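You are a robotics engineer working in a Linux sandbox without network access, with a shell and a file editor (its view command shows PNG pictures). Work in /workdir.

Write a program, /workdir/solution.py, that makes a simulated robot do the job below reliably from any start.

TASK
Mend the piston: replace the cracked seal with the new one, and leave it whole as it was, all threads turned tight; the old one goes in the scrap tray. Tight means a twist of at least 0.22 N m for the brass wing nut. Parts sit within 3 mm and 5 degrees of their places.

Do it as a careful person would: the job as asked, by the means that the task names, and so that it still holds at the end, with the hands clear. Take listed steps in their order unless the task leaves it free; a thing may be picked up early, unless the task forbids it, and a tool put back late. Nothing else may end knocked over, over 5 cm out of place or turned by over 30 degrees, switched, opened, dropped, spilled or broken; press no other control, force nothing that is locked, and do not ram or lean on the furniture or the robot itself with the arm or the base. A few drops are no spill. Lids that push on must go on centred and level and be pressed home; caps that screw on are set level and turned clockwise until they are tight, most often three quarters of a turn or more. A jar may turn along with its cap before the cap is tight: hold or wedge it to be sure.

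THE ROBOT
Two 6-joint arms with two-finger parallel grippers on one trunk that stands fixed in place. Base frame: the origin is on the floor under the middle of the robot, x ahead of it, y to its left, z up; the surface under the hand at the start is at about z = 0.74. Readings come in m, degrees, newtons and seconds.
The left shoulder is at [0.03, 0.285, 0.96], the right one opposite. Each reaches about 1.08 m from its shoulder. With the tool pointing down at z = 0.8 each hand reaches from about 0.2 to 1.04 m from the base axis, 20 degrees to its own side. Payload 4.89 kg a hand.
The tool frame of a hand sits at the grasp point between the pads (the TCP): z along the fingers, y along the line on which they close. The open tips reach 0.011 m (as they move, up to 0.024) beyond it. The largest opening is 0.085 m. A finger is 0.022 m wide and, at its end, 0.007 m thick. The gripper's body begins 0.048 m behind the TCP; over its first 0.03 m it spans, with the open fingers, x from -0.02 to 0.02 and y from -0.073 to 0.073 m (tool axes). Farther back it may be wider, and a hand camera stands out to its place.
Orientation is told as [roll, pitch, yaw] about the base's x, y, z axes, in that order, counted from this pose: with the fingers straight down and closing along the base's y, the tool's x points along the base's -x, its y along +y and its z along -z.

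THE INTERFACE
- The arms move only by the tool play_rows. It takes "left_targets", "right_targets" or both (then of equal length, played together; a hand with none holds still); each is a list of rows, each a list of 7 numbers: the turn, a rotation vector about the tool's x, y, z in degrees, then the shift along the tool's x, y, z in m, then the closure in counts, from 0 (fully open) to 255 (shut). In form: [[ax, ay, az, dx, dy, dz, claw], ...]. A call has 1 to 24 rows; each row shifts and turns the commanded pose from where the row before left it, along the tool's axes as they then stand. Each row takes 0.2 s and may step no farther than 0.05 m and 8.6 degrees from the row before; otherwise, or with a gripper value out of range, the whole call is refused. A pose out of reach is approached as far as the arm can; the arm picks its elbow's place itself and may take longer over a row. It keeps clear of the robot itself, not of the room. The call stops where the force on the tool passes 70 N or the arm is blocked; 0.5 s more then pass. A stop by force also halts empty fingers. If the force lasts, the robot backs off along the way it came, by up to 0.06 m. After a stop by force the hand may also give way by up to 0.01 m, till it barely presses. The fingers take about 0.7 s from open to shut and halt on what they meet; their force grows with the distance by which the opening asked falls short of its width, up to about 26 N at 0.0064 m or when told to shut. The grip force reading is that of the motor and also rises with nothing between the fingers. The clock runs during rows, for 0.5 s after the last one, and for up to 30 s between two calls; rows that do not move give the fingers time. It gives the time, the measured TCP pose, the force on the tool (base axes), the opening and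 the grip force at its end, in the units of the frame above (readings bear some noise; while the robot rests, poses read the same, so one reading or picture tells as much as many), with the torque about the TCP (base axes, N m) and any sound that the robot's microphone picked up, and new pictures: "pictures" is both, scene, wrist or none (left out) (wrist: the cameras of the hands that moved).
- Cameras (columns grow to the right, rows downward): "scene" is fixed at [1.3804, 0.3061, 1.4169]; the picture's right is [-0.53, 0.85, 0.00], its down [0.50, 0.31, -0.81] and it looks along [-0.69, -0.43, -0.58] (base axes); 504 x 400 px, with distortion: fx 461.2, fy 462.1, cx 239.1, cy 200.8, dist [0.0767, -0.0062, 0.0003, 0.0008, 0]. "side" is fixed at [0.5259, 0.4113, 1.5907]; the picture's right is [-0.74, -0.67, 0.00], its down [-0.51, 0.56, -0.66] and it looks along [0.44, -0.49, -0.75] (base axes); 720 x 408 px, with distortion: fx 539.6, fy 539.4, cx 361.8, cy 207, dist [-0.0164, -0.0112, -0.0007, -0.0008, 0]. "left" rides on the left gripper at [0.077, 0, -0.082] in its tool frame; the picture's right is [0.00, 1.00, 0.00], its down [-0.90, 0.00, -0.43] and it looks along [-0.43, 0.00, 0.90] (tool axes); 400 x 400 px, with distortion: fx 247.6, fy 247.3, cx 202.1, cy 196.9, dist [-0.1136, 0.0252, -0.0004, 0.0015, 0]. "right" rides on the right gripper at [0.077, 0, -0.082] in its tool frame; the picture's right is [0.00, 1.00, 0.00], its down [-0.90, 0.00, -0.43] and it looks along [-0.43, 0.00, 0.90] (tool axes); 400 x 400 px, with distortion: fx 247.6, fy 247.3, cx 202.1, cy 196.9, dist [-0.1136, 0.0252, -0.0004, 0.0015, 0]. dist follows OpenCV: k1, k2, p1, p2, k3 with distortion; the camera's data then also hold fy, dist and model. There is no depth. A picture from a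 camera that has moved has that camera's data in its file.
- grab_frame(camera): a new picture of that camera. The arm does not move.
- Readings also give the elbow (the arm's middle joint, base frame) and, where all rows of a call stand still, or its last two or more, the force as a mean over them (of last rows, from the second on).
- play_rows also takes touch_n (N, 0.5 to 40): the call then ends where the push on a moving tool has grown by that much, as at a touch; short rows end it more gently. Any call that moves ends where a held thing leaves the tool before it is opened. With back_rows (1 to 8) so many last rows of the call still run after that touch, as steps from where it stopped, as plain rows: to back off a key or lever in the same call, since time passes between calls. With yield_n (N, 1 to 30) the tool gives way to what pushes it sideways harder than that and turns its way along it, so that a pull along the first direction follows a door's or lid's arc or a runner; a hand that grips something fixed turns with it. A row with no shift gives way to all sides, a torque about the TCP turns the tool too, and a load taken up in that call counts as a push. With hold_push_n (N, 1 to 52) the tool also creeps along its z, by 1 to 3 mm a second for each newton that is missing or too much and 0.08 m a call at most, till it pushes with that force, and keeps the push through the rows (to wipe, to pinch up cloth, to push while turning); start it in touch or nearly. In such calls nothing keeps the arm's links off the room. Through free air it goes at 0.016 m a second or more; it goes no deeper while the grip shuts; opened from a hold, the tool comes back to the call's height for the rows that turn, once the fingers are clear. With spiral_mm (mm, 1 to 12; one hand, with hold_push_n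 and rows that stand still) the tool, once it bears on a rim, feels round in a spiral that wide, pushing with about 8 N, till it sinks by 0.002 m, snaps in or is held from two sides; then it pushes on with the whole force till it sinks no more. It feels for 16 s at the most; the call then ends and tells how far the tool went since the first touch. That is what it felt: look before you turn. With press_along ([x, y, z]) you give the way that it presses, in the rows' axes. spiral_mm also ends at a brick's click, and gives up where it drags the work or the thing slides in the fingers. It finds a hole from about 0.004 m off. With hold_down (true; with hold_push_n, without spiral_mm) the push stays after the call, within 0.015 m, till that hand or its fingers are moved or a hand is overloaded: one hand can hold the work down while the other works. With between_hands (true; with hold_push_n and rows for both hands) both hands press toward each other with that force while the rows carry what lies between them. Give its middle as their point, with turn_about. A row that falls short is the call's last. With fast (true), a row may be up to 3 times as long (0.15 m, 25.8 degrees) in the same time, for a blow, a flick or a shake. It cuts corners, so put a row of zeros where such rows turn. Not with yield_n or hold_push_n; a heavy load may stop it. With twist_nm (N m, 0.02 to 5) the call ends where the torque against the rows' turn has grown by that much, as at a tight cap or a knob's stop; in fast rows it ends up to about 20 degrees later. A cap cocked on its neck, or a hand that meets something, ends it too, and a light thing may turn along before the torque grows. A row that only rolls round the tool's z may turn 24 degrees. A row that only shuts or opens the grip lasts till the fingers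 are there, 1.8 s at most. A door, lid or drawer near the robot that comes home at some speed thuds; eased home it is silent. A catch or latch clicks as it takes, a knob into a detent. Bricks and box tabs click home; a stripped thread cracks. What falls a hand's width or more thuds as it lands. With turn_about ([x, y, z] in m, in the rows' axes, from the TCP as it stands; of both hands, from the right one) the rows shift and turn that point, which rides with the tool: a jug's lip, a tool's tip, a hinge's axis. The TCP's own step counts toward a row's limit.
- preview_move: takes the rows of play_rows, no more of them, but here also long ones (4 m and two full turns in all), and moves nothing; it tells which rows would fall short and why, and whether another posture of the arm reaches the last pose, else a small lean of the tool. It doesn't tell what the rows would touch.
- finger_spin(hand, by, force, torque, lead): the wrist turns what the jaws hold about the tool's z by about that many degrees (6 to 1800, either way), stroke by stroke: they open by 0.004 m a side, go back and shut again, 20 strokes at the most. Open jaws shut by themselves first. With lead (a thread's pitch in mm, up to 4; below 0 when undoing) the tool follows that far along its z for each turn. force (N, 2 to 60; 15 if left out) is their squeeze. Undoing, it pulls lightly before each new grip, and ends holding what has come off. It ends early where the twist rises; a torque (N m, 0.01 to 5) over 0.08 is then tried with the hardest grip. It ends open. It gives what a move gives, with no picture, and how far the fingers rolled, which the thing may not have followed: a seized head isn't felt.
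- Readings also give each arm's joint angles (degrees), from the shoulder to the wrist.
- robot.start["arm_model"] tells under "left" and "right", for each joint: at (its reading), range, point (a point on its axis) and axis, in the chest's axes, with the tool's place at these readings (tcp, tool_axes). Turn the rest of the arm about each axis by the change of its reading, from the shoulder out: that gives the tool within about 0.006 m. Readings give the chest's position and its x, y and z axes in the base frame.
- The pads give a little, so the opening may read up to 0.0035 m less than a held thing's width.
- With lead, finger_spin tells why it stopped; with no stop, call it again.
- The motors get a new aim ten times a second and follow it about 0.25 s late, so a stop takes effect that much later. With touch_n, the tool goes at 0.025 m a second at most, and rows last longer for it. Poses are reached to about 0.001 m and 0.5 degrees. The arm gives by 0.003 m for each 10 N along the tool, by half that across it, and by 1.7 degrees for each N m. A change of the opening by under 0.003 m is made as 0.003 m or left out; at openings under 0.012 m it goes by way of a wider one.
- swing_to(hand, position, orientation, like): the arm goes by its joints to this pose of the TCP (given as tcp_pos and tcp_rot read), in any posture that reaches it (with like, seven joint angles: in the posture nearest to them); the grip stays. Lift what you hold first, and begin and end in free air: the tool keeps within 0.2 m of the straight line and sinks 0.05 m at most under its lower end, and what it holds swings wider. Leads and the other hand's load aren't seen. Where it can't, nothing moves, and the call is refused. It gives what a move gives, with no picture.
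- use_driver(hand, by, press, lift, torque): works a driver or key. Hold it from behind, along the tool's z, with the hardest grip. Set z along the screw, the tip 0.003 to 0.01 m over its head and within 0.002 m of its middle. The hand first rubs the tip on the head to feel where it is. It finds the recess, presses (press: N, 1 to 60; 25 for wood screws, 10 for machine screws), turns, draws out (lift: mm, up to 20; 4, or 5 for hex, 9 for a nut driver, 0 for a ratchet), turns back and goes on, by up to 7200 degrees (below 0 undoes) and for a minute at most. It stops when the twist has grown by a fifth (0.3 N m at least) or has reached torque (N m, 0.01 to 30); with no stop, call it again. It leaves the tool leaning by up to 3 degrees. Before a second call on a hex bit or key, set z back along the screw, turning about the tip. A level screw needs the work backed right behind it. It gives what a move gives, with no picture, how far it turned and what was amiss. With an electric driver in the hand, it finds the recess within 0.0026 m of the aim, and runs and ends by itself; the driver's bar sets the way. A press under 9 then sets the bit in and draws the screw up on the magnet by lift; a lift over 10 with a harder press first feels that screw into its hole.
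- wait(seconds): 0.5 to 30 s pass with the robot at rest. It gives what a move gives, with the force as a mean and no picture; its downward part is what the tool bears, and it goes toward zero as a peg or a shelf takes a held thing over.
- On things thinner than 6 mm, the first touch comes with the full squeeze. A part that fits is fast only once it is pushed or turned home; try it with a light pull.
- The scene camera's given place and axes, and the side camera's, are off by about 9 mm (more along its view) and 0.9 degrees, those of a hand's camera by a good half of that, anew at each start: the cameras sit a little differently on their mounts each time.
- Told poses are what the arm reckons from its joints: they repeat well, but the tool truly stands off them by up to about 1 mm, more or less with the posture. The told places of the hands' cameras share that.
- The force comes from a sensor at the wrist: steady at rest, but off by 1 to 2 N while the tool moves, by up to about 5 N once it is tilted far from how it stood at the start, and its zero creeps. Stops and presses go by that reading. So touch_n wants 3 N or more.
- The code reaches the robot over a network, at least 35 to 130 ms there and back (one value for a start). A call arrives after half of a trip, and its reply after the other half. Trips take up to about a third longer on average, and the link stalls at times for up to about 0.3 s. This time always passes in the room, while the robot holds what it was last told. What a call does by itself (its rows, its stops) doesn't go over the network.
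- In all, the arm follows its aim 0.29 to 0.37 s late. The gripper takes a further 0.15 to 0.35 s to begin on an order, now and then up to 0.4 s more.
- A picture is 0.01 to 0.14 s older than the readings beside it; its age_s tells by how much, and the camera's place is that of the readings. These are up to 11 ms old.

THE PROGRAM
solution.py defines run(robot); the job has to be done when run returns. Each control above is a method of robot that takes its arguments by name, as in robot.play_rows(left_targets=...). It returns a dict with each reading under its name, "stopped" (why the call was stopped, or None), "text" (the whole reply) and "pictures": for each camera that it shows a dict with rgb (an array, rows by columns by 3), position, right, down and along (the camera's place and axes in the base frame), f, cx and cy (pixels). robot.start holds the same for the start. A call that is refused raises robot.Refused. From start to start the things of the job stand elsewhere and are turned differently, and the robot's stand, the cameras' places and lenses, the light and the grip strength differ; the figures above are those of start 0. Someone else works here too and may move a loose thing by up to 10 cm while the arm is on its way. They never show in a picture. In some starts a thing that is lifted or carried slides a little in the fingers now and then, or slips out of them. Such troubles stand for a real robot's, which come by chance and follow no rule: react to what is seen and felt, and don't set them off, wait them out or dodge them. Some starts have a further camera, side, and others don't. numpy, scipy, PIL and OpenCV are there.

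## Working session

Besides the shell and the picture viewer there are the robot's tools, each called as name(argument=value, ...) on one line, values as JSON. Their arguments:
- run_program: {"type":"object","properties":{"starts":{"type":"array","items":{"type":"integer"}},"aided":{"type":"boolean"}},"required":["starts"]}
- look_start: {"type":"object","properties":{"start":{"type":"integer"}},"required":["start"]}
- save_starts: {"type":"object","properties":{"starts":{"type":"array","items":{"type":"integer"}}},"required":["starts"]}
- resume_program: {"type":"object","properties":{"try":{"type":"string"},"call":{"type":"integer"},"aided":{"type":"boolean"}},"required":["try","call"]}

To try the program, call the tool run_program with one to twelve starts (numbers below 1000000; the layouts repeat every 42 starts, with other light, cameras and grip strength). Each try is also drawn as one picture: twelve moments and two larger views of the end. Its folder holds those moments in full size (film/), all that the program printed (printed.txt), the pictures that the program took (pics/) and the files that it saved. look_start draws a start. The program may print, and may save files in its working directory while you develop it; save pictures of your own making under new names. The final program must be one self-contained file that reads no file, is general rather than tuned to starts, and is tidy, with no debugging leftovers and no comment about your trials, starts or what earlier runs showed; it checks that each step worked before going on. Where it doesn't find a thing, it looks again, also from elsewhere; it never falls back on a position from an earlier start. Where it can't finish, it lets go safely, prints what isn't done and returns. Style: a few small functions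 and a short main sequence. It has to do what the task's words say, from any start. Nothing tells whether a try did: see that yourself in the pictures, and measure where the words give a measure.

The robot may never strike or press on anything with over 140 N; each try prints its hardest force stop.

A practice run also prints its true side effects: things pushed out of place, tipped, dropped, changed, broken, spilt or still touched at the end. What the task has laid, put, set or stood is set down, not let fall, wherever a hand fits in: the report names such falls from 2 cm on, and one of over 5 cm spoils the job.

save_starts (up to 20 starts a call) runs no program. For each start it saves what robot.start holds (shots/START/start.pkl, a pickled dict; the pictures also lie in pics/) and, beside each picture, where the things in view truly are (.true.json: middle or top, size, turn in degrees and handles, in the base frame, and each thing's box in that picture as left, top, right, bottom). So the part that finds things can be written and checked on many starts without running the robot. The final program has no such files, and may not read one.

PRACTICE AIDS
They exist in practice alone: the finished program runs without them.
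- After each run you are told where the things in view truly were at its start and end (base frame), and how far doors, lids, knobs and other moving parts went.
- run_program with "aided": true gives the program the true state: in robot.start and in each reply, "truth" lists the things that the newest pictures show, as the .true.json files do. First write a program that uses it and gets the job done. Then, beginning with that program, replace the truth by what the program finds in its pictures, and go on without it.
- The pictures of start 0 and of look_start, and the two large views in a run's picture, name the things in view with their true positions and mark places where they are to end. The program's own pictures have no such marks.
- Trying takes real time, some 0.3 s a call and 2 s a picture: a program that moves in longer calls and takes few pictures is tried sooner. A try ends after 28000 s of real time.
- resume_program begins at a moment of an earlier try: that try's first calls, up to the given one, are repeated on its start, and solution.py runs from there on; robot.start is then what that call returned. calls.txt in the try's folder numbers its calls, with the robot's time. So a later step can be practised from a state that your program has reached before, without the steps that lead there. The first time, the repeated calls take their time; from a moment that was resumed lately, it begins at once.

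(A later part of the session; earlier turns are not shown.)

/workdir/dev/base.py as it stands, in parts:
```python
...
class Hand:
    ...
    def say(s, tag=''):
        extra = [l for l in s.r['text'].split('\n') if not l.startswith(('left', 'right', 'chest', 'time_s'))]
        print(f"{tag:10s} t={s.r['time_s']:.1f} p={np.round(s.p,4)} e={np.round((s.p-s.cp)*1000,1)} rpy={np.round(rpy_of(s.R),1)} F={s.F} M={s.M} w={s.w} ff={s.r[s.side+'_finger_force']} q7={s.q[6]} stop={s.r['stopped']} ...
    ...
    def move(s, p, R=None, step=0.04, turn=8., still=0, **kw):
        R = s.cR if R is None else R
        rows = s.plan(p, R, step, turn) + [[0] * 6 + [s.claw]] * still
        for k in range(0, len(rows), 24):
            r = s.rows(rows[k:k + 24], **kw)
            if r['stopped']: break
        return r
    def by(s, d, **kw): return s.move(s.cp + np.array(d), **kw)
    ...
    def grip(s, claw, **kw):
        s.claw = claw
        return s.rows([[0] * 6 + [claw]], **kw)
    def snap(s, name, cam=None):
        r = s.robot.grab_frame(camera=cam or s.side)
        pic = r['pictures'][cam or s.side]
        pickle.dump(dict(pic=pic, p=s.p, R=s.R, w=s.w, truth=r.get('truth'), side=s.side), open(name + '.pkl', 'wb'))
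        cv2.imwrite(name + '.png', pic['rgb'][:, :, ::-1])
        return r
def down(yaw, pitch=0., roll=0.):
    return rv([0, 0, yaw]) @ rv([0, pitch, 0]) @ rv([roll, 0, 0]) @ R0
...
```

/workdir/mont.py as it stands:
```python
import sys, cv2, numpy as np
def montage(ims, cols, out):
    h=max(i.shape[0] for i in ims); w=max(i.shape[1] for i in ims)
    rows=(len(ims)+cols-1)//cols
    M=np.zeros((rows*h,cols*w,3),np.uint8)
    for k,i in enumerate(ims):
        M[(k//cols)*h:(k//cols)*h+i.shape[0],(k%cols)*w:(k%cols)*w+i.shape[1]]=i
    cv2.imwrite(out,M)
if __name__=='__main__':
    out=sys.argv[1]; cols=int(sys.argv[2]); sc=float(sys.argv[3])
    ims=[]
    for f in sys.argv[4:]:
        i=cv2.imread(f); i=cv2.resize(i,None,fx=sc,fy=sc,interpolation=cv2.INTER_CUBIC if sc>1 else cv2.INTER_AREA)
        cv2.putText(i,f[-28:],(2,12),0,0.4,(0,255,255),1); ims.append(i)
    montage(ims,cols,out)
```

run_program(starts=[2], aided=true)

```text
start 2: the program ran to its end; ended at 165 s after 122 calls; force stops 0; side effects: wp nut is still touched; picture: runs/005_start2/film.png
truly, at the start (base frame, m): new seal middle [0.636, 0.022, 0.749], turned -148.0 degrees; brass follower middle [0.78, 0.04, 0.82], turned -180.0 degrees; steel spacer middle [0.78, 0.04, 0.842], turned -180.0 degrees; brass wing nut middle [0.78, 0.04, 0.862], turned -180.0 degrees; cracked seal middle [0.78, 0.04, 0.811], turned 180.0 degrees; scrap top [0.96, 0.06, 0.744], turned 180.0 degrees
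truly, at the end (base frame, m): new seal middle [0.636, 0.022, 0.749], turned -148.0 degrees; brass follower middle [0.78, 0.04, 0.82], turned -180.0 degrees; steel spacer middle [0.78, 0.04, 0.842], turned -180.0 degrees; brass wing nut middle [0.78, 0.04, 0.874], turned -89.0 degrees; cracked seal middle [0.78, 0.04, 0.811], turned -180.0 degrees; scrap top [0.96, 0.06, 0.744], turned 180.0 degrees; scrap tray middle [0.96, 0.06, 0.754], turned 180.0 degrees; piston leaflet middle [0.904, -0.166, 0.873], turned 172.0 degrees
  t=122.9 p=[0.7798 0.0398 0.8834] e=[-0.2 -0.2  0.4] rpy=[  0.1  -0.1 -90.2] F=[ 0.6  0.1 -0.1] M=[ 0.02  0.01 -0.03] w=0.0198 ff=43.2 q7=-71.9 stop=None 
turned     t=126.4 p=[0.7798 0.0397 0.8839] e=[-0.2 -0.3  0.9] rpy=[ 0.1 -0.1 90.4] F=[-0.1  0.3  2.7] M=[ 0.02  0.02 -0.02] w=0.0198 ff=42.9 q7=108.7 stop=None 
{'name': 'brass wing nut', 'centre': [0.78, 0.04, 0.87], 'size': [0.052, 0.02, 0.025], 'yaw': 91.0, 'tilt': 0, 'foot_top_z': [0.857, 0.882]}
pull       t=127.9 p=[0.7798 0.0397 0.8839] e=[-0.2 -0.3 -2.1] rpy=[ 0.1 -0.1 90.2] F=[ 0.1 -0.2 -5.7] M=[0.03 0.02 0.04] w=0.0198 ff=42.5 q7=108.5 stop=None 
regrip     t=135.3 p=[0.7798 0.0395 0.8842] e=[-0.2 -0.5  0.2] rpy=[ -0.1  -0.2 -90. ] F=[-0.4  0.1 -0.1] M=[-0.03 -0.03  0.  ] w=0.0198 ff=43.0 q7=-71.7 stop=None 
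turned     t=138.8 p=[0.7798 0.0402 0.8852] e=[-0.2  0.2  1.2] rpy=[-0.2 -0.2 90.2] F=[-0.9  0.5  2.7] M=[ 0.01 -0.05 -0.04] w=0.0198 ff=43.2 q7=108.6 stop=None 
{'name': 'brass wing nut', 'centre': [0.78, 0.04, 0.87], 'size': [0.052, 0.02, 0.025], 'yaw': -89.0, 'tilt': 0, 'foot_top_z': [0.858, 0.883]}
pull       t=140.3 p=[0.7798 0.0402 0.8852] e=[-0.2  0.2 -1.8] rpy=[-0.1 -0.2 90. ] F=[-0.4 -0.2 -5.7] M=[ 0.02 -0.07  0.04] w=0.0198 ff=42.9 q7=108.4 stop=None 
regrip     t=147.5 p=[0.7799 0.04   0.8856] e=[-0.1 -0.   0.6] rpy=[  0.    0.1 -90.1] F=[-0.5  0.1  0. ] M=[-0.01 -0.01 -0.02] w=0.0198 ff=43.1 q7=-71.7 stop=None 
turned     t=151.0 p=[0.7799 0.04   0.8864] e=[-0.1 -0.   1.4] rpy=[ 0.  0. 90.] F=[0.2 0.4 2.8] M=[-0.03  0.04 -0.01] w=0.0198 ff=42.9 q7=108.3 stop=None 
{'name': 'brass wing nut', 'centre': [0.78, 0.04, 0.871], 'size': [0.052, 0.02, 0.025], 'yaw': 91.0, 'tilt': 0, 'foot_top_z': [0.859, 0.884]}
pull       t=152.6 p=[0.7799 0.04   0.8864] e=[-0.1 -0.  -1.6] rpy=[ 0.   0.  89.9] F=[ 0.1 -0.2 -5.6] M=[ 0.01 -0.01  0.04] w=0.0198 ff=43.1 q7=108.2 stop=None 
regrip     t=159.8 p=[0.7799 0.0398 0.8865] e=[-0.1 -0.2  0.5] rpy=[ -0.2  -0.1 -90.1] F=[ 0.5 -0.3  0.3] M=[0.06 0.01 0.01] w=0.0198 ff=42.5 q7=-71.7 stop=None 
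turned     t=163.3 p=[0.7796 0.0403 0.8869] e=[-0.4  0.3  0.9] rpy=[-0.2 -0.1 90.1] F=[0.3 0.2 2.6] M=[-0.04  0.07  0.01] w=0.0198 ff=42.9 q7=108.5 stop=None 
{'name': 'brass wing nut', 'centre': [0.78, 0.04, 0.871], 'size': [0.052, 0.02, 0.025], 'yaw': -89.0, 'tilt': 0, 'foot_top_z': [0.859, 0.884]}
pull       t=164.8 p=[0.7797 0.0404 0.8889] e=[-0.3  0.4 -0.1] rpy=[-0.1 -0.1 90. ] F=[-0.1  0.1 -0.5] M=[ 0.   -0.02 -0.01] w=0.0198 ff=43.2 q7=108.3 stop=None
```

```bash
cd /workdir && R=runs/005_start2; head -50 $R/printed.txt; tail -12 $R/calls.txt; python3 mont.py v/a.png 3 1.6 $R/{grip,r0,r1,t0,t7,t13}.png
```

```text
a          t=2.9 p=[0.7793 0.0396 0.9508] e=[-0.7 -0.4  0.8] rpy=[ 0.1  0.1 -0. ] F=[-0.6  0.3  0. ] M=[-0.05 -0.09 -0.01] w=0.0851 ff=0.0 q7=18.4 stop=None 
a          t=4.1 p=[0.7793 0.0398 0.95  ] e=[-0.7 -0.2 -0. ] rpy=[0. 0. 0.] F=[-0.3 -0.3  0.2] M=[ 0.04 -0.04  0.  ] w=0.0851 ff=0.1 q7=18.4 stop=None 
b          t=5.5 p=[0.7796 0.0396 0.8748] e=[-0.4 -0.4 -0.2] rpy=[0. 0. 0.] F=[ 0.4 -0.4  0.4] M=[0.06 0.05 0.01] w=0.0623 ff=0.0 q7=18.4 stop=None 
grip       t=7.2 p=[0.7796 0.0398 0.8749] e=[-0.4 -0.2 -0.1] rpy=[0. 0. 0.] F=[0.4 0.9 0.1] M=[0.04 0.07 0.  ] w=0.0198 ff=42.4 q7=18.4 stop=None 
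grip       t=8.7 p=[0.7796 0.0398 0.8749] e=[-0.4 -0.2 -0.1] rpy=[0. 0. 0.] F=[0.1 0.9 0.5] M=[0.06 0.04 0.01] w=0.0198 ff=43.2 q7=18.4 stop=None 
r          t=9.6 p=[0.7796 0.0398 0.8749] e=[-0.4 -0.2 -0.1] rpy=[0.  0.  3.9] F=[0.1 0.4 0.3] M=[-0.02  0.   -0.04] w=0.0198 ff=42.9 q7=22.3 stop=None 
r          t=10.4 p=[0.7796 0.0398 0.8749] e=[-0.4 -0.2 -0.1] rpy=[0.  0.  7.7] F=[-0.1  0.   0.6] M=[ 0.01 -0.04 -0.04] w=0.0198 ff=43.1 q7=26.1 stop=None 
r          t=11.3 p=[0.7796 0.0398 0.875 ] e=[-0.4 -0.2  0. ] rpy=[ 0.   0.  11.7] F=[0.1 0.1 0.3] M=[ 0.01  0.   -0.02] w=0.0198 ff=42.8 q7=30.1 stop=None 
r          t=12.2 p=[0.7796 0.0398 0.875 ] e=[-0.4 -0.2  0. ] rpy=[ 0.  0. 16.] F=[0.1 0.3 0.3] M=[-0.03  0.02 -0.03] w=0.0198 ff=42.5 q7=34.4 stop=None 
r          t=13.0 p=[0.7796 0.0397 0.875 ] e=[-0.4 -0.3  0. ] rpy=[ 0.   0.  19.8] F=[-0.1  0.3  0.3] M=[-0.02 -0.01 -0.02] w=0.0198 ff=42.5 q7=38.1 stop=None 
r          t=13.8 p=[0.7796 0.0397 0.875 ] e=[-0.4 -0.3  0. ] rpy=[ 0.   0.  23.7] F=[0.  0.2 0.6] M=[-0.02 -0.01 -0.03] w=0.0198 ff=42.9 q7=42.0 stop=None 
{'name': 'brass wing nut', 'centre': [0.78, 0.04, 0.863], 'size': [0.052, 0.02, 0.025], 'yaw': -156.0, 'tilt': 0, 'foot_top_z': [0.85, 0.875]}
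r          t=15.2 p=[0.7798 0.0396 0.8753] e=[-0.2 -0.4  0.3] rpy=[ 0.   0.  89.9] F=[ 0.1 -0.2  0.2] M=[ 0.03 -0.03 -0.03] w=0.0198 ff=42.7 q7=108.3 stop=None 
{'name': 'brass wing nut', 'centre': [0.78, 0.04, 0.863], 'size': [0.052, 0.02, 0.025], 'yaw': -90.0, 'tilt': 0, 'foot_top_z': [0.85, 0.875]}
regrip     t=22.0 p=[0.7799 0.0399 0.8756] e=[-0.1 -0.1  0.6] rpy=[ -0.1  -0.1 -90.1] F=[1.5 0.  0.7] M=[-0.02 -0.07  0.  ] w=0.0198 ff=43.2 q7=-71.7 stop=None 
turned     t=25.5 p=[0.7798 0.04   0.8763] e=[-0.2 -0.   1.3] rpy=[-0.1 -0.2 90.1] F=[-0.2  0.4  2.4] M=[-0.03 -0.01 -0.03] w=0.0198 ff=42.5 q7=108.5 stop=None 
{'name': 'brass wing nut', 'centre': [0.78, 0.04, 0.864], 'size': [0.052, 0.02, 0.025], 'yaw': 90.0, 'tilt': 0, 'foot_top_z': [0.851, 0.876]}
pull       t=27.0 p=[0.7798 0.04   0.8763] e=[-0.2 -0.  -1.7] rpy=[-0.1 -0.2 89.9] F=[-0.1  0.3 -5.6] M=[-0.05 -0.02  0.04] w=0.0198 ff=42.7 q7=108.3 stop=None 
regrip     t=34.4 p=[0.7799 0.04   0.8761] e=[-0.1 -0.   0.1] rpy=[  0.   -0.1 -90.1] F=[2.  0.  0.3] M=[ 0.   -0.02  0.01] w=0.0198 ff=42.6 q7=-71.8 stop=None 
turned     t=37.9 p=[0.7799 0.0398 0.8769] e=[-0.1 -0.2  0.9] rpy=[ 0.  -0.1 90.1] F=[0.1 0.3 2.8] M=[-0.04  0.    0.01] w=0.0198 ff=42.6 q7=108.5 stop=None 
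{'name': 'brass wing nut', 'centre': [0.78, 0.04, 0.864], 'size': [0.052, 0.02, 0.025], 'yaw': -90.0, 'tilt': 0, 'foot_top_z': [0.852, 0.877]}
pull       t=39.4 p=[0.7799 0.0398 0.8769] e=[-0.1 -0.2 -2.1] rpy=[ 0.  -0.1 90. ] F=[ 0.1 -0.3 -5.9] M=[ 0.01 -0.02  0.02] w=0.0198 ff=42.8 q7=108.4 stop=None 
regrip     t=47.0 p=[0.7797 0.0394 0.877 ] e=[-0.3 -0.6  0. ] rpy=[  0.2   0.  -90.2] F=[0.2 0.2 0.3] M=[-0.03 -0.06 -0.01] w=0.0198 ff=42.7 q7=-71.8 stop=None 
turned     t=50.5 p=[0.78   0.0403 0.8778] e=[0.  0.3 0.8] rpy=[ 0.2 -0.1 90.1] F=[0.6 0.4 2.7] M=[-0.01  0.07 -0.02] w=0.0198 ff=42.9 q7=108.5 stop=None 
{'name': 'brass wing nut', 'centre': [0.78, 0.04, 0.865], 'size': [0.052, 0.02, 0.025], 'yaw': 90.0, 'tilt': 0, 'foot_top_z': [0.853, 0.878]}
pull       t=52.0 p=[0.78   0.0403 0.8778] e=[ 0.   0.3 -2.2] rpy=[ 0.2 -0.1 90. ] F=[ 0.4  0.1 -5.3] M=[-0.04  0.03  0.04] w=0.0198 ff=43.0 q7=108.3 stop=None 
regrip     t=60.0 p=[0.78   0.0401 0.8782] e=[0.  0.1 0.2] rpy=[  0.   -0.1 -90. ] F=[-0.7 -0.1  0.3] M=[-0.01  0.    0.01] w=0.0198 ff=43.1 q7=-71.7 stop=None 
turned     t=63.5 p=[0.7798 0.0398 0.879 ] e=[-0.2 -0.2  1. ] rpy=[-0.1 -0.2 90.1] F=[0.2 0.1 3.1] M=[-0.02  0.01 -0.03] w=0.0198 ff=42.8 q7=108.5 stop=None 
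{'name': 'brass wing nut', 'centre': [0.78, 0.04, 0.866], 'size': [0.052, 0.02, 0.025], 'yaw': -90.0, 'tilt': 0, 'foot_top_z': [0.853, 0.878]}
pull       t=65.0 p=[0.7798 0.0398 0.8791] e=[-0.2 -0.2 -1.9] rpy=[ 0.  -0.2 89.9] F=[-0.4 -0.1 -5.4] M=[-0.01 -0.08  0.04] w=0.0198 ff=42.9 q7=108.3 stop=None 
regrip     t=72.4 p=[0.7798 0.0398 0.8794] e=[-0.2 -0.2  0.4] rpy=[  0.    0.  -90.2] F=[ 1.8 -0.1  0.4] M=[ 0.   -0.06  0.01] w=0.0198 ff=42.9 q7=-71.8 stop=None 
turned     t=75.9 p=[0.78   0.0402 0.8804] e=[0.  0.2 1.4] rpy=[ 0.   0.  90.2] F=[0.  0.5 2.6] M=[-0.02  0.01 -0.01] w=0.0198 ff=42.7 q7=108.5 stop=None 
{'name': 'brass wing nut', 'centre': [0.78, 0.04, 0.867], 'size': [0.052, 0.02, 0.025], 'yaw': 90.0, 'tilt': 0, 'foot_top_z': [0.854, 0.879]}
pull       t=77.4 p=[0.78   0.0402 0.8804] e=[ 0.   0.2 -1.6] rpy=[ 0.   0.  90.1] F=[-0.1  0.3 -5.5] M=[-0.05 -0.04  0.03] w=0.0198 ff=42.9 q7=108.4 stop=None 
regrip     t=85.2 p=[0.78   0.0399 0.8805] e=[ 0.  -0.1  0.5] rpy=[ -0.2  -0.1 -90. ] F=[0.3 0.2 0.7] M=[-0.03 -0.01  0.  ] w=0.0198 ff=42.5 q7=-71.7 stop=None 
turned     t=88.7 p=[0.7797 0.0397 0.8809] e=[-0.3 -0.3  0.9] rpy=[-0.2 -0.1 90.2] F=[-0.1  0.1  2.7] M=[ 0.02 -0.03 -0.02] w=0.0198 ff=42.9 q7=108.7 stop=None 
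{'name': 'brass wing nut', 'centre': [0.78, 0.04, 0.867], 'size': [0.052, 0.02, 0.025], 'yaw': -89.0, 'tilt': 0, 'foot_top_z': [0.855, 0.88]}
pull       t=90.2 p=[0.7797 0.0397 0.881 ] e=[-0.3 -0.3 -2. ] rpy=[-0.2 -0.1 90. ] F=[-0.3 -0.1 -5.3] M=[-0.02 -0.06  0.05] w=0.0198 ff=42.9 q7=108.5 stop=None 
regrip     t=97.8 p=[0.7798 0.0397 0.8811] e=[-0.2 -0.3  0.1] rpy=[  0.   -0.1 -90.1] F=[ 2.2 -0.3  0.6] M=[ 0.03 -0.05  0.  ] w=0.0198 ff=42.4 q7=-71.7 stop=None 
turned     t=101.3 p=[0.78  0.04  0.882] e=[ 0. -0.  1.] rpy=[ 0.  -0.1 90.1] F=[0.  0.7 2.9] M=[-0.04  0.   -0.03] w=0.0198 ff=43.0 q7=108.5 stop=None 
{'name': 'brass wing nut', 'centre': [0.78, 0.04, 0.868], 'size': [0.052, 0.02, 0.025], 'yaw': 91.0, 'tilt': 0, 'foot_top_z': [0.856, 0.881]}
pull       t=102.8 p=[0.78  0.04  0.882] e=[ 0. -0. -2.] rpy=[ 0.  -0.1 89.9] F=[ 0.1  0.2 -5.1] M=[-0.03 -0.01  0.03] w=0.0198 ff=42.2 q7=108.3 stop=None 
regrip     t=110.5 p=[0.78   0.0398 0.8823] e=[ 0.  -0.2  0.3] rpy=[ -0.2  -0.2 -89.9] F=[ 0.3 -0.1  0.2] M=[ 0.03 -0.02 -0.01] w=0.0198 ff=43.3 q7=-71.6 stop=None 
turned     t=114.0 p=[0.7797 0.0401 0.8832] e=[-0.3  0.1  1.2] rpy=[-0.1  0.  90.1] F=[-0.1  0.6  2.6] M=[-0.04  0.01  0.01] w=0.0198 ff=42.8 q7=108.4 stop=None 
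{'name': 'brass wing nut', 'centre': [0.78, 0.04, 0.869], 'size': [0.052, 0.02, 0.025], 'yaw': -90.0, 'tilt': 0, 'foot_top_z': [0.856, 0.881]}
pull       t=115.5 p=[0.7798 0.0401 0.8832] e=[-0.2  0.1 -1.8] rpy=[-0.1  0.  90. ] F=[ 0.5  0.  -5.4] M=[0.   0.05 0.05] w=0.0198 ff=42.9 q7=108.3 stop=None 
regrip     t=122.9 p=[0.7798 0.0398 0.8834] e=[-0.2 -0.2  0.4] rpy=[  0.1  -0.1 -90.2] F=[ 0.6  0.1 -0.1] M=[ 0.02  0.01 -0.03] w=0.0198 ff=43.2 q7=-71.9 stop=None 
turned     t=126.4 p=[0.7798 0.0397 0.8839] e=[-0.2 -0.3  0.9] rpy=[ 0.1 -0.1 90.4] F=[-0.1  0.3  2.7] M=[ 0.02  0.02 -0.02] w=0.0198 ff=42.9 q7=108.7 stop=None 
{'name': 'brass wing nut', 'centre': [0.78, 0.04, 0.87], 'size': [0.052, 0.02, 0.025], 'yaw': 91.0, 'tilt': 0, 'foot_top_z': [0.857, 0.882]}
pull       t=127.9 p=[0.7798 0.0397 0.8839] e=[-0.2 -0.3 -2.1] rpy=[ 0.1 -0.1 90.2] F=[ 0.1 -0.2 -5.7] M=[0.03 0.02 0.04] w=0.0198 ff=42.5 q7=108.5 stop=None 
111 151.0 s play_rows
112 151.1 s grab_frame
113 152.6 s play_rows
114 153.4 s play_rows
115 154.8 s play_rows
116 157.1 s play_rows
117 158.5 s play_rows
118 159.8 s play_rows
119 162.0 s play_rows
120 163.3 s play_rows
121 163.3 s grab_frame
122 164.8 s play_rows[ WARN:0@0.033] global loadsave.cpp:275 findDecoder imread_('runs/005_start2/t13.png'): can't open/read file: check file path/integrity
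Traceback (most recent call last):
  File "/workdir/mont.py", line 13, in <module>
    i=cv2.imread(f); i=cv2.resize(i,None,fx=sc,fy=sc,interpolation=cv2.INTER_CUBIC if sc>1 else cv2.INTER_AREA)
                       ~~~~~~~~~~^^^^^^^^^^^^^^^^^^^^^^^^^^^^^^^^^^^^^^^^^^^^^^^^^^^^^^^^^^^^^^^^^^^^^^^^^^^^^^
cv2.error: OpenCV(4.12.0) /io/opencv/modules/imgproc/src/resize.cpp:4208: error: (-215:Assertion failed) !ssize.empty() in function 'resize'
```

View /workdir/v/a.png

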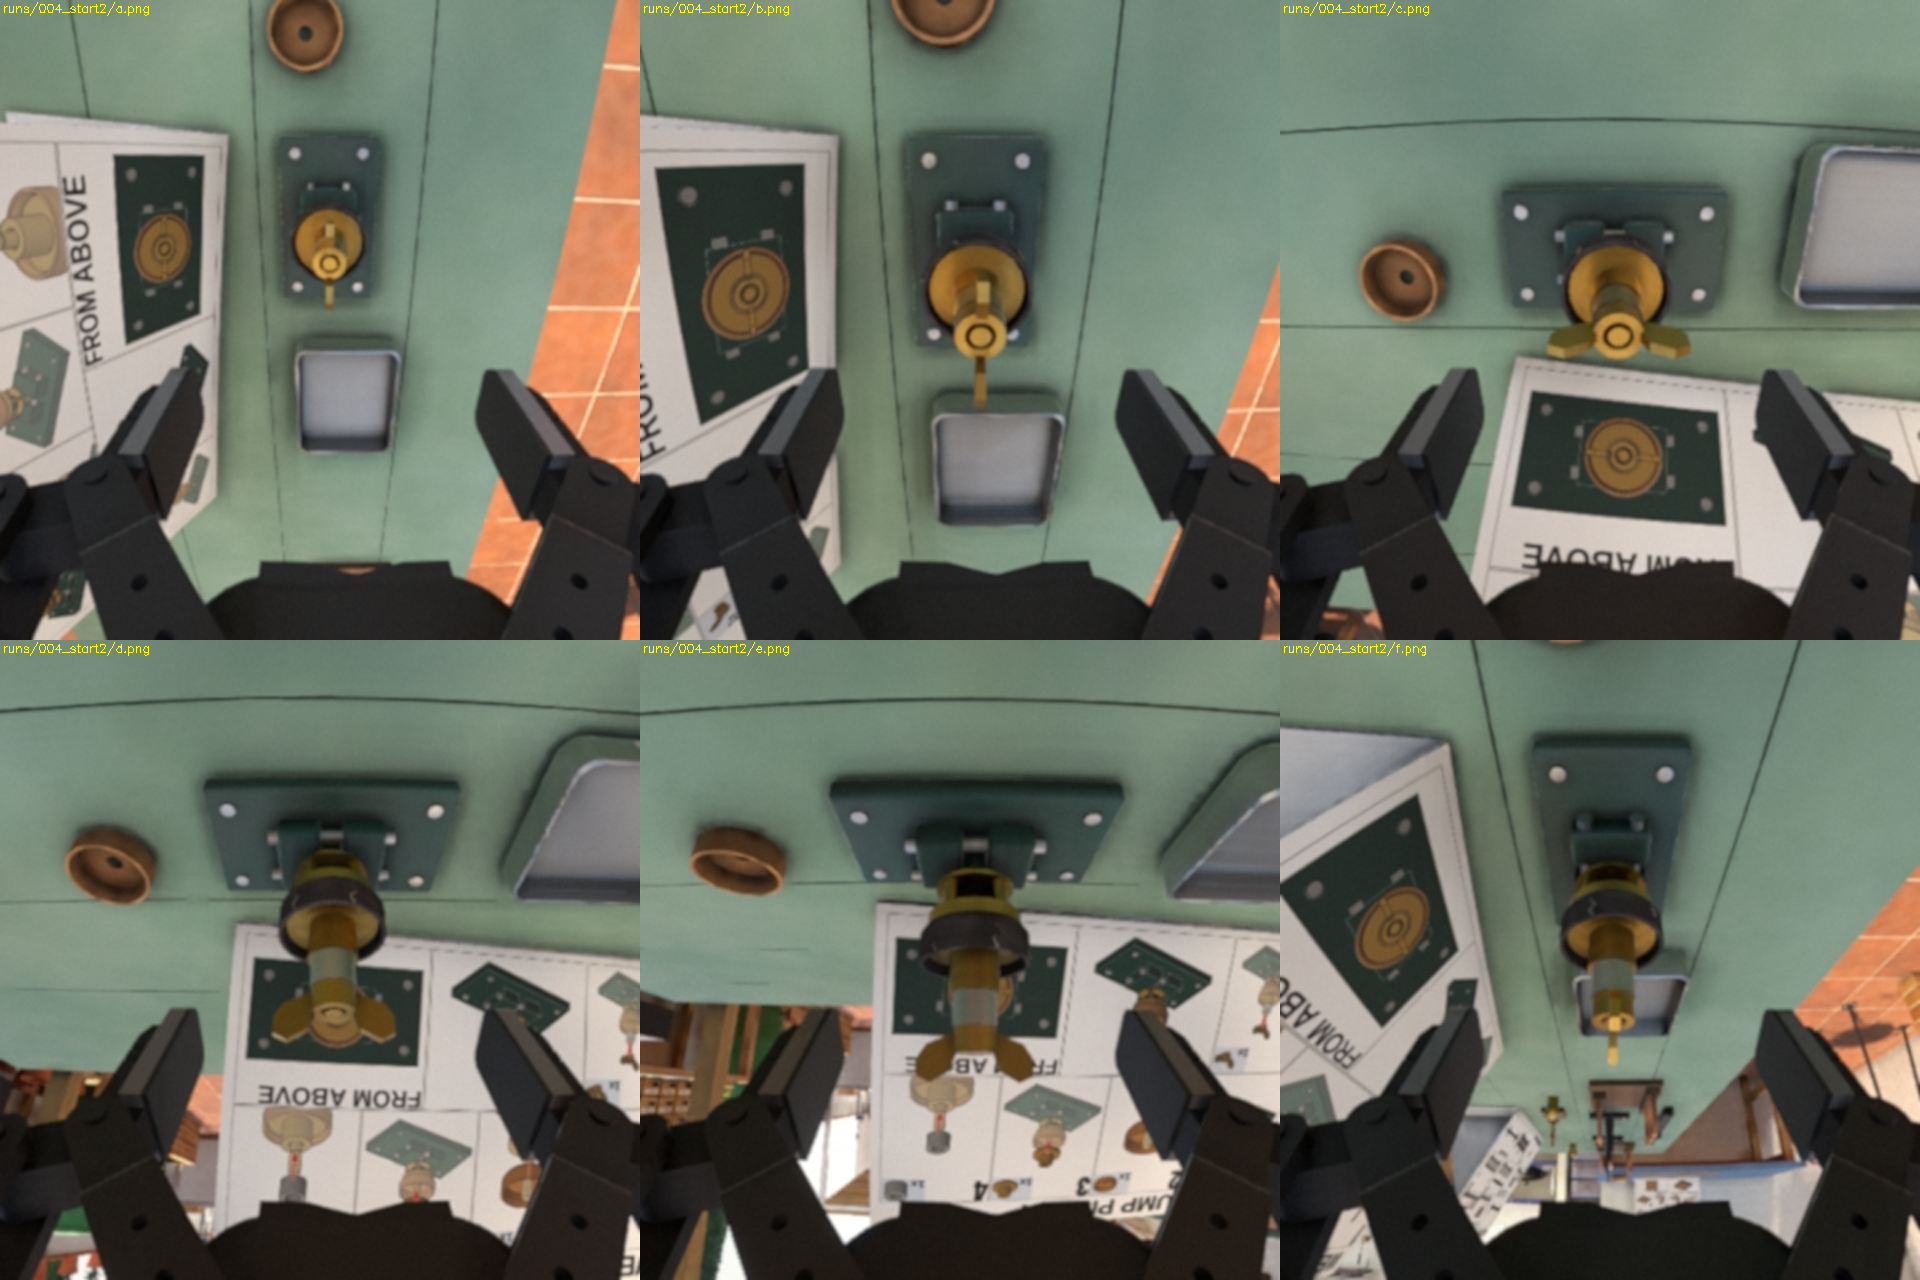

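```bash
cd /workdir && cat > dev/e3.py <<'E'
def put(h, xy, zhint, name, opening):
    h.move([xy[0], xy[1], 0.93]); h.snap(name + '_carry')
    h.move([xy[0], xy[1], zhint + 0.008], still=1); h.say('over')
    h.by([0, 0, -0.015], step=0.002, touch_n=3); h.say('touch')
    h.grip(opening); h.say('open')
    h.by([0, 0, 0.04]); r = h.snap(name + '_put'); print(r['truth'])
    h.move([xy[0], xy[1], 0.93]); h.snap(name + '_put2')
def run(robot):
    h = Hand(robot, 'left', 255)
    c = np.array([0.78, 0.04])
    h.by([0, 0, 0.04]); h.say('up'); h.snap('nut_up')
    h.move([*c, 0.93], down(0)); h.snap('nut_up2')
    put(h, c + [-0.16, 0.10], 0.765, 'nut', 140)
    h.move([*c, 0.90], down(0)); h.snap('spacer_on')
    h.move([*c, 0.861], down(0), still=2); h.grip(255); h.say('spacer'); h.snap('spacer_grip')
    h.by([0, 0, 0.004], still=1); h.say('lift')
    h.by([0, 0, 0.04], step=0.01); h.say('lift'); h.snap('spacer_up')
    h.move([*c, 0.93])
    put(h, c + [-0.08, 0.12], 0.767, 'spacer', 140)
    h.move([*c, 0.90], down(0)); h.snap('follower_on')
    h.claw = 160
    h.move([*c, 0.845], down(0), still=2); h.grip(255); h.say('follower'); h.snap('follower_grip')
    h.by([0, 0, 0.004], still=1); h.say('lift')
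    h.by([0, 0, 0.07], step=0.01); h.say('lift'); h.snap('follower_up')
    h.move([*c, 0.93])
    put(h, c + [0.0, 0.12], 0.779, 'follower', 140)
    h.claw = 0
    h.move([*c, 0.90], down(0)); h.snap('seal_on')
    h.move([*c, 0.825], down(0), still=2); h.snap('seal_on2')
    for cl in (80, 90, 100, 110, 130, 255):
        h.grip(cl); h.say('seal%d' % cl)
    h.snap('seal_grip')
    h.by([0, 0, 0.004], still=1); h.say('lift')
    h.by([0, 0, 0.08], step=0.01); h.say('lift'); print(h.snap('seal_up')['truth'])
E
cat dev/base.py dev/e3.py > solution.py
```

```text
(no output)
```

resume_program(try="005_start2", call=122, aided=true)

```text
start 2: the program ran to its end; ended at 229 s after 63 calls; force stops 0; side effects: wp worn is still touched; picture: runs/006_start2/film.png
truly, at the start (base frame, m): new seal middle [0.636, 0.022, 0.749], turned -148.0 degrees; brass follower middle [0.78, 0.04, 0.82], turned -180.0 degrees; steel spacer middle [0.78, 0.04, 0.842], turned -180.0 degrees; brass wing nut middle [0.78, 0.04, 0.862], turned -180.0 degrees; cracked seal middle [0.78, 0.04, 0.811], turned 180.0 degrees; scrap top [0.96, 0.06, 0.744], turned 180.0 degrees
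truly, at the end (base frame, m): new seal middle [0.636, 0.022, 0.749], turned -148.0 degrees; brass follower middle [0.781, 0.16, 0.754], turned -180.0 degrees; steel spacer middle [0.803, 0.098, 0.751], turned -178.0 degrees; brass wing nut middle [0.662, 0.137, 0.748], turned 154.0 degrees; cracked seal middle [0.78, 0.039, 0.895], turned -180.0 degrees; scrap top [0.96, 0.06, 0.744], turned 180.0 degrees; scrap tray middle [0.96, 0.06, 0.754], turned 180.0 degrees; piston leaflet middle [0.904, -0.166, 0.873], turned 172.0 degrees
piston leaflet', 'centre': [0.904, -0.166, 0.873], 'size': [0.42, 0.193, 0.265], 'yaw': 172.0, 'tilt': 0, 'foot_top_z': [0.74, 1.005]}]
seal80     t=219.1 p=[0.7795 0.0395 0.8251] e=[-0.5 -0.5  0.1] rpy=[-0.1  0.1  0.3] F=[ 0.   0.2 -0.1] M=[-0.04  0.    0.03] w=0.0585 ff=0.0 q7=18.7 stop=None 
seal90     t=220.6 p=[0.7795 0.0395 0.825 ] e=[-0.5 -0.5  0. ] rpy=[-0.1  0.1  0.3] F=[0.  0.1 0.3] M=[-0.01  0.    0.02] w=0.0551 ff=0.1 q7=18.7 stop=None 
seal100    t=222.0 p=[0.7795 0.0394 0.8251] e=[-0.5 -0.6  0.1] rpy=[-0.1  0.1  0.3] F=[ 0.4 -0.1  0.1] M=[-0.01  0.05  0.03] w=0.054 ff=11.6 q7=18.7 stop=None 
seal110    t=223.4 p=[0.7795 0.0394 0.8252] e=[-0.5 -0.6  0.2] rpy=[-0.1  0.1  0.3] F=[-0.1  0.1  0.3] M=[-0.02 -0.02  0.03] w=0.054 ff=28.6 q7=18.7 stop=None 
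seal130    t=224.9 p=[0.7795 0.0394 0.8252] e=[-0.5 -0.6  0.2] rpy=[-0.1  0.1  0.3] F=[0.3 0.2 0. ] M=[-0.04  0.03  0.03] w=0.054 ff=41.9 q7=18.7 stop=None 
seal255    t=225.7 p=[0.7795 0.0394 0.8252] e=[-0.5 -0.6  0.2] rpy=[-0.1  0.1  0.3] F=[ 0.   0.1 -0.3] M=[-0.03  0.01  0.03] w=0.054 ff=42.5 q7=18.7 stop=None 
lift       t=227.0 p=[0.7793 0.0394 0.829 ] e=[-0.7 -0.6  0. ] rpy=[-0.1  0.1  0.3] F=[0.3 0.2 0.1] M=[-0.02  0.02  0.  ] w=0.054 ff=41.9 q7=18.7 stop=None 
lift       t=229.2 p=[0.7794 0.0392 0.9091] e=[-0.6 -0.8  0.1] rpy=[-0.1  0.1  0.3] F=[ 0.2 -0.2 -0.6] M=[0.04 0.   0.  ] w=0.054 ff=42.1 q7=18.7 stop=None 
[{'name': 'new seal', 'centre': [0.636, 0.022, 0.749], 'size': [0.054, 0.054, 0.018], 'yaw': -148.0, 'tilt': 0, 'foot_top_z': [0.74, 0.758]}, {'name': 'brass follower', 'centre': [0.781, 0.16, 0.754], 'size': [0.046, 0.046, 0.028], 'yaw': -180.0, 'tilt': 0, 'foot_top_z': [0.74, 0.768]}, {'name': 'steel spacer', 'centre': [0.803, 0.098, 0.751], 'size': [0.021, 0.021, 0.016], 'yaw': -178.0, 'tilt': 90, 'foot_top_z': [0.738, 0.763]}, {'name': 'brass wing nut', 'centre': [0.662, 0.137, 0.748], 'size': [0.052, 0.02, 0.025], 'yaw': 154.0, 'tilt': 121, 'foot_top_z': [0.733, 0.763]}, {'name': 'cracked seal', 'centre': [0.78, 0.039, 0.895], 'size': [0.054, 0.054, 0.018], 'yaw': -180.0, 'tilt': 0, 'foot_top_z': [0.886, 0.904]}, {'name': 'scrap', 'top': [0.96, 0.06, 0.744], 'size': [0.124, 0.094], 'yaw': 180.0}, {'name': 'scrap tray', 'centre': [0.96, 0.06, 0.754], 'size': [0.13, 0.1, 0.028], 'yaw': 180.0, 'tilt': 0, 'foot_top_z': [0.74, 0.768]}, {'name': 'piston leaflet', 'centre': [0.904, -0.166, 0.873], 'size': [0.42, 0.193, 0.265], 'yaw': 172.0, 'tilt': 0, 'foot_top_z': [0.74, 1.005]}]
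```

```bash
cd /workdir && R=runs/006_start2; cut -c1-260 $R/printed.txt; python3 mont.py v/a.png 4 1.2 $R/{nut_up,nut_up2,nut_carry,nut_put,spacer_on,spacer_grip,spacer_up,spacer_put,follower_on,follower_grip,follower_up,follower_put,seal_on,seal_on2,seal_grip,seal_up}.png
```

```text
up         t=165.8 p=[0.7791 0.0403 0.9292] e=[-0.5  0.1  0.1] rpy=[-0.1 -0.1 89.9] F=[ 0.2  0.2 -0.6] M=[-0.02  0.02  0.01] w=0.0198 ff=43.2 q7=108.3 stop=None 
over       t=172.3 p=[0.6203 0.1402 0.7734] e=[0.3 0.2 0.4] rpy=[ 0.1 -0.1  0.3] F=[0. 0. 0.] M=[ 0.   -0.03  0.03] w=0.0 ff=30.3 q7=14.5 stop=None 
touch      t=174.3 p=[0.6201 0.1401 0.7639] e=[0. 0. 0.] rpy=[ 0.1 -0.1  0.3] F=[ 0.7 -0.1  0.6] M=[-0.01  0.1   0.02] w=0.0 ff=30.5 q7=14.5 stop=stopped in row 7 (left hand): the force on the tool changed by as much as was asked; the commanded pose now lies o
open       t=175.7 p=[0.6201 0.14   0.7639] e=[ 0.  -0.1  0. ] rpy=[ 0.1 -0.1  0.3] F=[0.2 0.1 0.3] M=[-0.01  0.02  0.01] w=0.0388 ff=0.1 q7=14.5 stop=None 
[{'name': 'new seal', 'centre': [0.636, 0.022, 0.749], 'size': [0.054, 0.054, 0.018], 'yaw': -148.0, 'tilt': 0, 'foot_top_z': [0.74, 0.758]}, {'name': 'brass follower', 'centre': [0.78, 0.04, 0.82], 'size': [0.046, 0.046, 0.028], 'yaw': -180.0, 'tilt': 0, 'foo
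spacer     t=182.8 p=[0.7797 0.0402 0.8615] e=[-0.3  0.2  0.5] rpy=[-0.1  0.  -0.2] F=[-0.3 -0.2  0.3] M=[ 0.04 -0.06  0.02] w=0.0209 ff=42.8 q7=18.1 stop=None 
lift       t=183.9 p=[0.7798 0.0404 0.865 ] e=[-0.2  0.4  0. ] rpy=[-0.1  0.  -0.2] F=[ 0.1 -0.1 -0.2] M=[0.03 0.   0.  ] w=0.0209 ff=42.8 q7=18.1 stop=None 
lift       t=185.5 p=[0.7797 0.0404 0.905 ] e=[-0.3  0.4  0. ] rpy=[-0.1  0.  -0.2] F=[ 0.2  0.5 -0.3] M=[-0.07  0.02  0.01] w=0.0209 ff=42.7 q7=18.1 stop=None 
over       t=189.6 p=[0.6995 0.1606 0.775 ] e=[-0.5  0.6 -0. ] rpy=[-0.2 -0.1 -0.2] F=[ 0.   0.  -0.2] M=[0.   0.   0.02] w=0.0 ff=34.9 q7=10.6 stop=None 
touch      t=191.8 p=[0.6997 0.1605 0.7641] e=[0. 0. 0.] rpy=[-0.2 -0.1 -0.2] F=[-0.5 -0.1  0.4] M=[ 0.04 -0.09  0.03] w=0.0 ff=34.9 q7=10.6 stop=stopped in row 8 (left hand): the force on the tool changed by as much as was asked; the commanded pose now lies o
open       t=193.3 p=[0.6997 0.1605 0.7641] e=[0. 0. 0.] rpy=[-0.2 -0.1 -0.2] F=[-0.2  0.1  0.3] M=[ 0.   -0.05  0.03] w=0.0388 ff=0.0 q7=10.6 stop=None 
[{'name': 'new seal', 'centre': [0.636, 0.022, 0.749], 'size': [0.054, 0.054, 0.018], 'yaw': -148.0, 'tilt': 0, 'foot_top_z': [0.74, 0.758]}, {'name': 'brass follower', 'centre': [0.78, 0.04, 0.82], 'size': [0.046, 0.046, 0.028], 'yaw': -180.0, 'tilt': 0, 'foo
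follower   t=200.3 p=[0.7797 0.0398 0.8455] e=[-0.3 -0.2  0.5] rpy=[-0.2 -0.1 -0.2] F=[ 0.1 -0.4 -0.1] M=[ 0.05 -0.02  0.03] w=0.0239 ff=42.8 q7=18.1 stop=None 
lift       t=201.4 p=[0.7797 0.04   0.849 ] e=[-0.3 -0.   0. ] rpy=[-0.2 -0.1 -0.2] F=[-0.1 -0.3 -1.7] M=[ 0.04 -0.03  0.01] w=0.0239 ff=42.7 q7=18.1 stop=None 
lift       t=203.6 p=[0.7793 0.04   0.92  ] e=[-0.7 -0.   1. ] rpy=[-0.2 -0.1 -0.2] F=[ 0.1 -0.4 -1.8] M=[0.07 0.01 0.01] w=0.0239 ff=42.6 q7=18.1 stop=None 
over       t=209.2 p=[0.78   0.1601 0.7873] e=[0.  0.1 0.3] rpy=[-0.2 -0.1 -0.2] F=[ 0.  -0.3 -2. ] M=[ 0.03 -0.01  0.01] w=0.0239 ff=43.0 q7=9.5 stop=None 
touch      t=211.2 p=[0.7804 0.1601 0.7794] e=[0. 0. 0.] rpy=[-0.2 -0.1 -0.2] F=[0.5 0.4 0.3] M=[-0.03  0.06  0.04] w=0.0239 ff=43.1 q7=9.5 stop=stopped in row 7 (left hand): the force on the tool changed by as much as was asked; the commanded pose now lies on
open       t=212.4 p=[0.7804 0.1601 0.7795] e=[0.  0.  0.1] rpy=[-0.2 -0.1 -0.2] F=[-0.2  0.2  0.1] M=[-0.02 -0.04  0.04] w=0.0384 ff=0.0 q7=9.5 stop=None 
[{'name': 'new seal', 'centre': [0.636, 0.022, 0.749], 'size': [0.054, 0.054, 0.018], 'yaw': -148.0, 'tilt': 0, 'foot_top_z': [0.74, 0.758]}, {'name': 'brass follower', 'centre': [0.781, 0.16, 0.754], 'size': [0.046, 0.046, 0.028], 'yaw': -180.0, 'tilt': 0, 'f
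seal80     t=219.1 p=[0.7795 0.0395 0.8251] e=[-0.5 -0.5  0.1] rpy=[-0.1  0.1  0.3] F=[ 0.   0.2 -0.1] M=[-0.04  0.    0.03] w=0.0585 ff=0.0 q7=18.7 stop=None 
seal90     t=220.6 p=[0.7795 0.0395 0.825 ] e=[-0.5 -0.5  0. ] rpy=[-0.1  0.1  0.3] F=[0.  0.1 0.3] M=[-0.01  0.    0.02] w=0.0551 ff=0.1 q7=18.7 stop=None 
seal100    t=222.0 p=[0.7795 0.0394 0.8251] e=[-0.5 -0.6  0.1] rpy=[-0.1  0.1  0.3] F=[ 0.4 -0.1  0.1] M=[-0.01  0.05  0.03] w=0.054 ff=11.6 q7=18.7 stop=None 
seal110    t=223.4 p=[0.7795 0.0394 0.8252] e=[-0.5 -0.6  0.2] rpy=[-0.1  0.1  0.3] F=[-0.1  0.1  0.3] M=[-0.02 -0.02  0.03] w=0.054 ff=28.6 q7=18.7 stop=None 
seal130    t=224.9 p=[0.7795 0.0394 0.8252] e=[-0.5 -0.6  0.2] rpy=[-0.1  0.1  0.3] F=[0.3 0.2 0. ] M=[-0.04  0.03  0.03] w=0.054 ff=41.9 q7=18.7 stop=None 
seal255    t=225.7 p=[0.7795 0.0394 0.8252] e=[-0.5 -0.6  0.2] rpy=[-0.1  0.1  0.3] F=[ 0.   0.1 -0.3] M=[-0.03  0.01  0.03] w=0.054 ff=42.5 q7=18.7 stop=None 
lift       t=227.0 p=[0.7793 0.0394 0.829 ] e=[-0.7 -0.6  0. ] rpy=[-0.1  0.1  0.3] F=[0.3 0.2 0.1] M=[-0.02  0.02  0.  ] w=0.054 ff=41.9 q7=18.7 stop=None 
lift       t=229.2 p=[0.7794 0.0392 0.9091] e=[-0.6 -0.8  0.1] rpy=[-0.1  0.1  0.3] F=[ 0.2 -0.2 -0.6] M=[0.04 0.   0.  ] w=0.054 ff=42.1 q7=18.7 stop=None 
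[{'name': 'new seal', 'centre': [0.636, 0.022, 0.749], 'size': [0.054, 0.054, 0.018], 'yaw': -148.0, 'tilt': 0, 'foot_top_z': [0.74, 0.758]}, {'name': 'brass follower', 'centre': [0.781, 0.16, 0.754], 'size': [0.046, 0.046, 0.028], 'yaw': -180.0, 'tilt': 0, 'f
```

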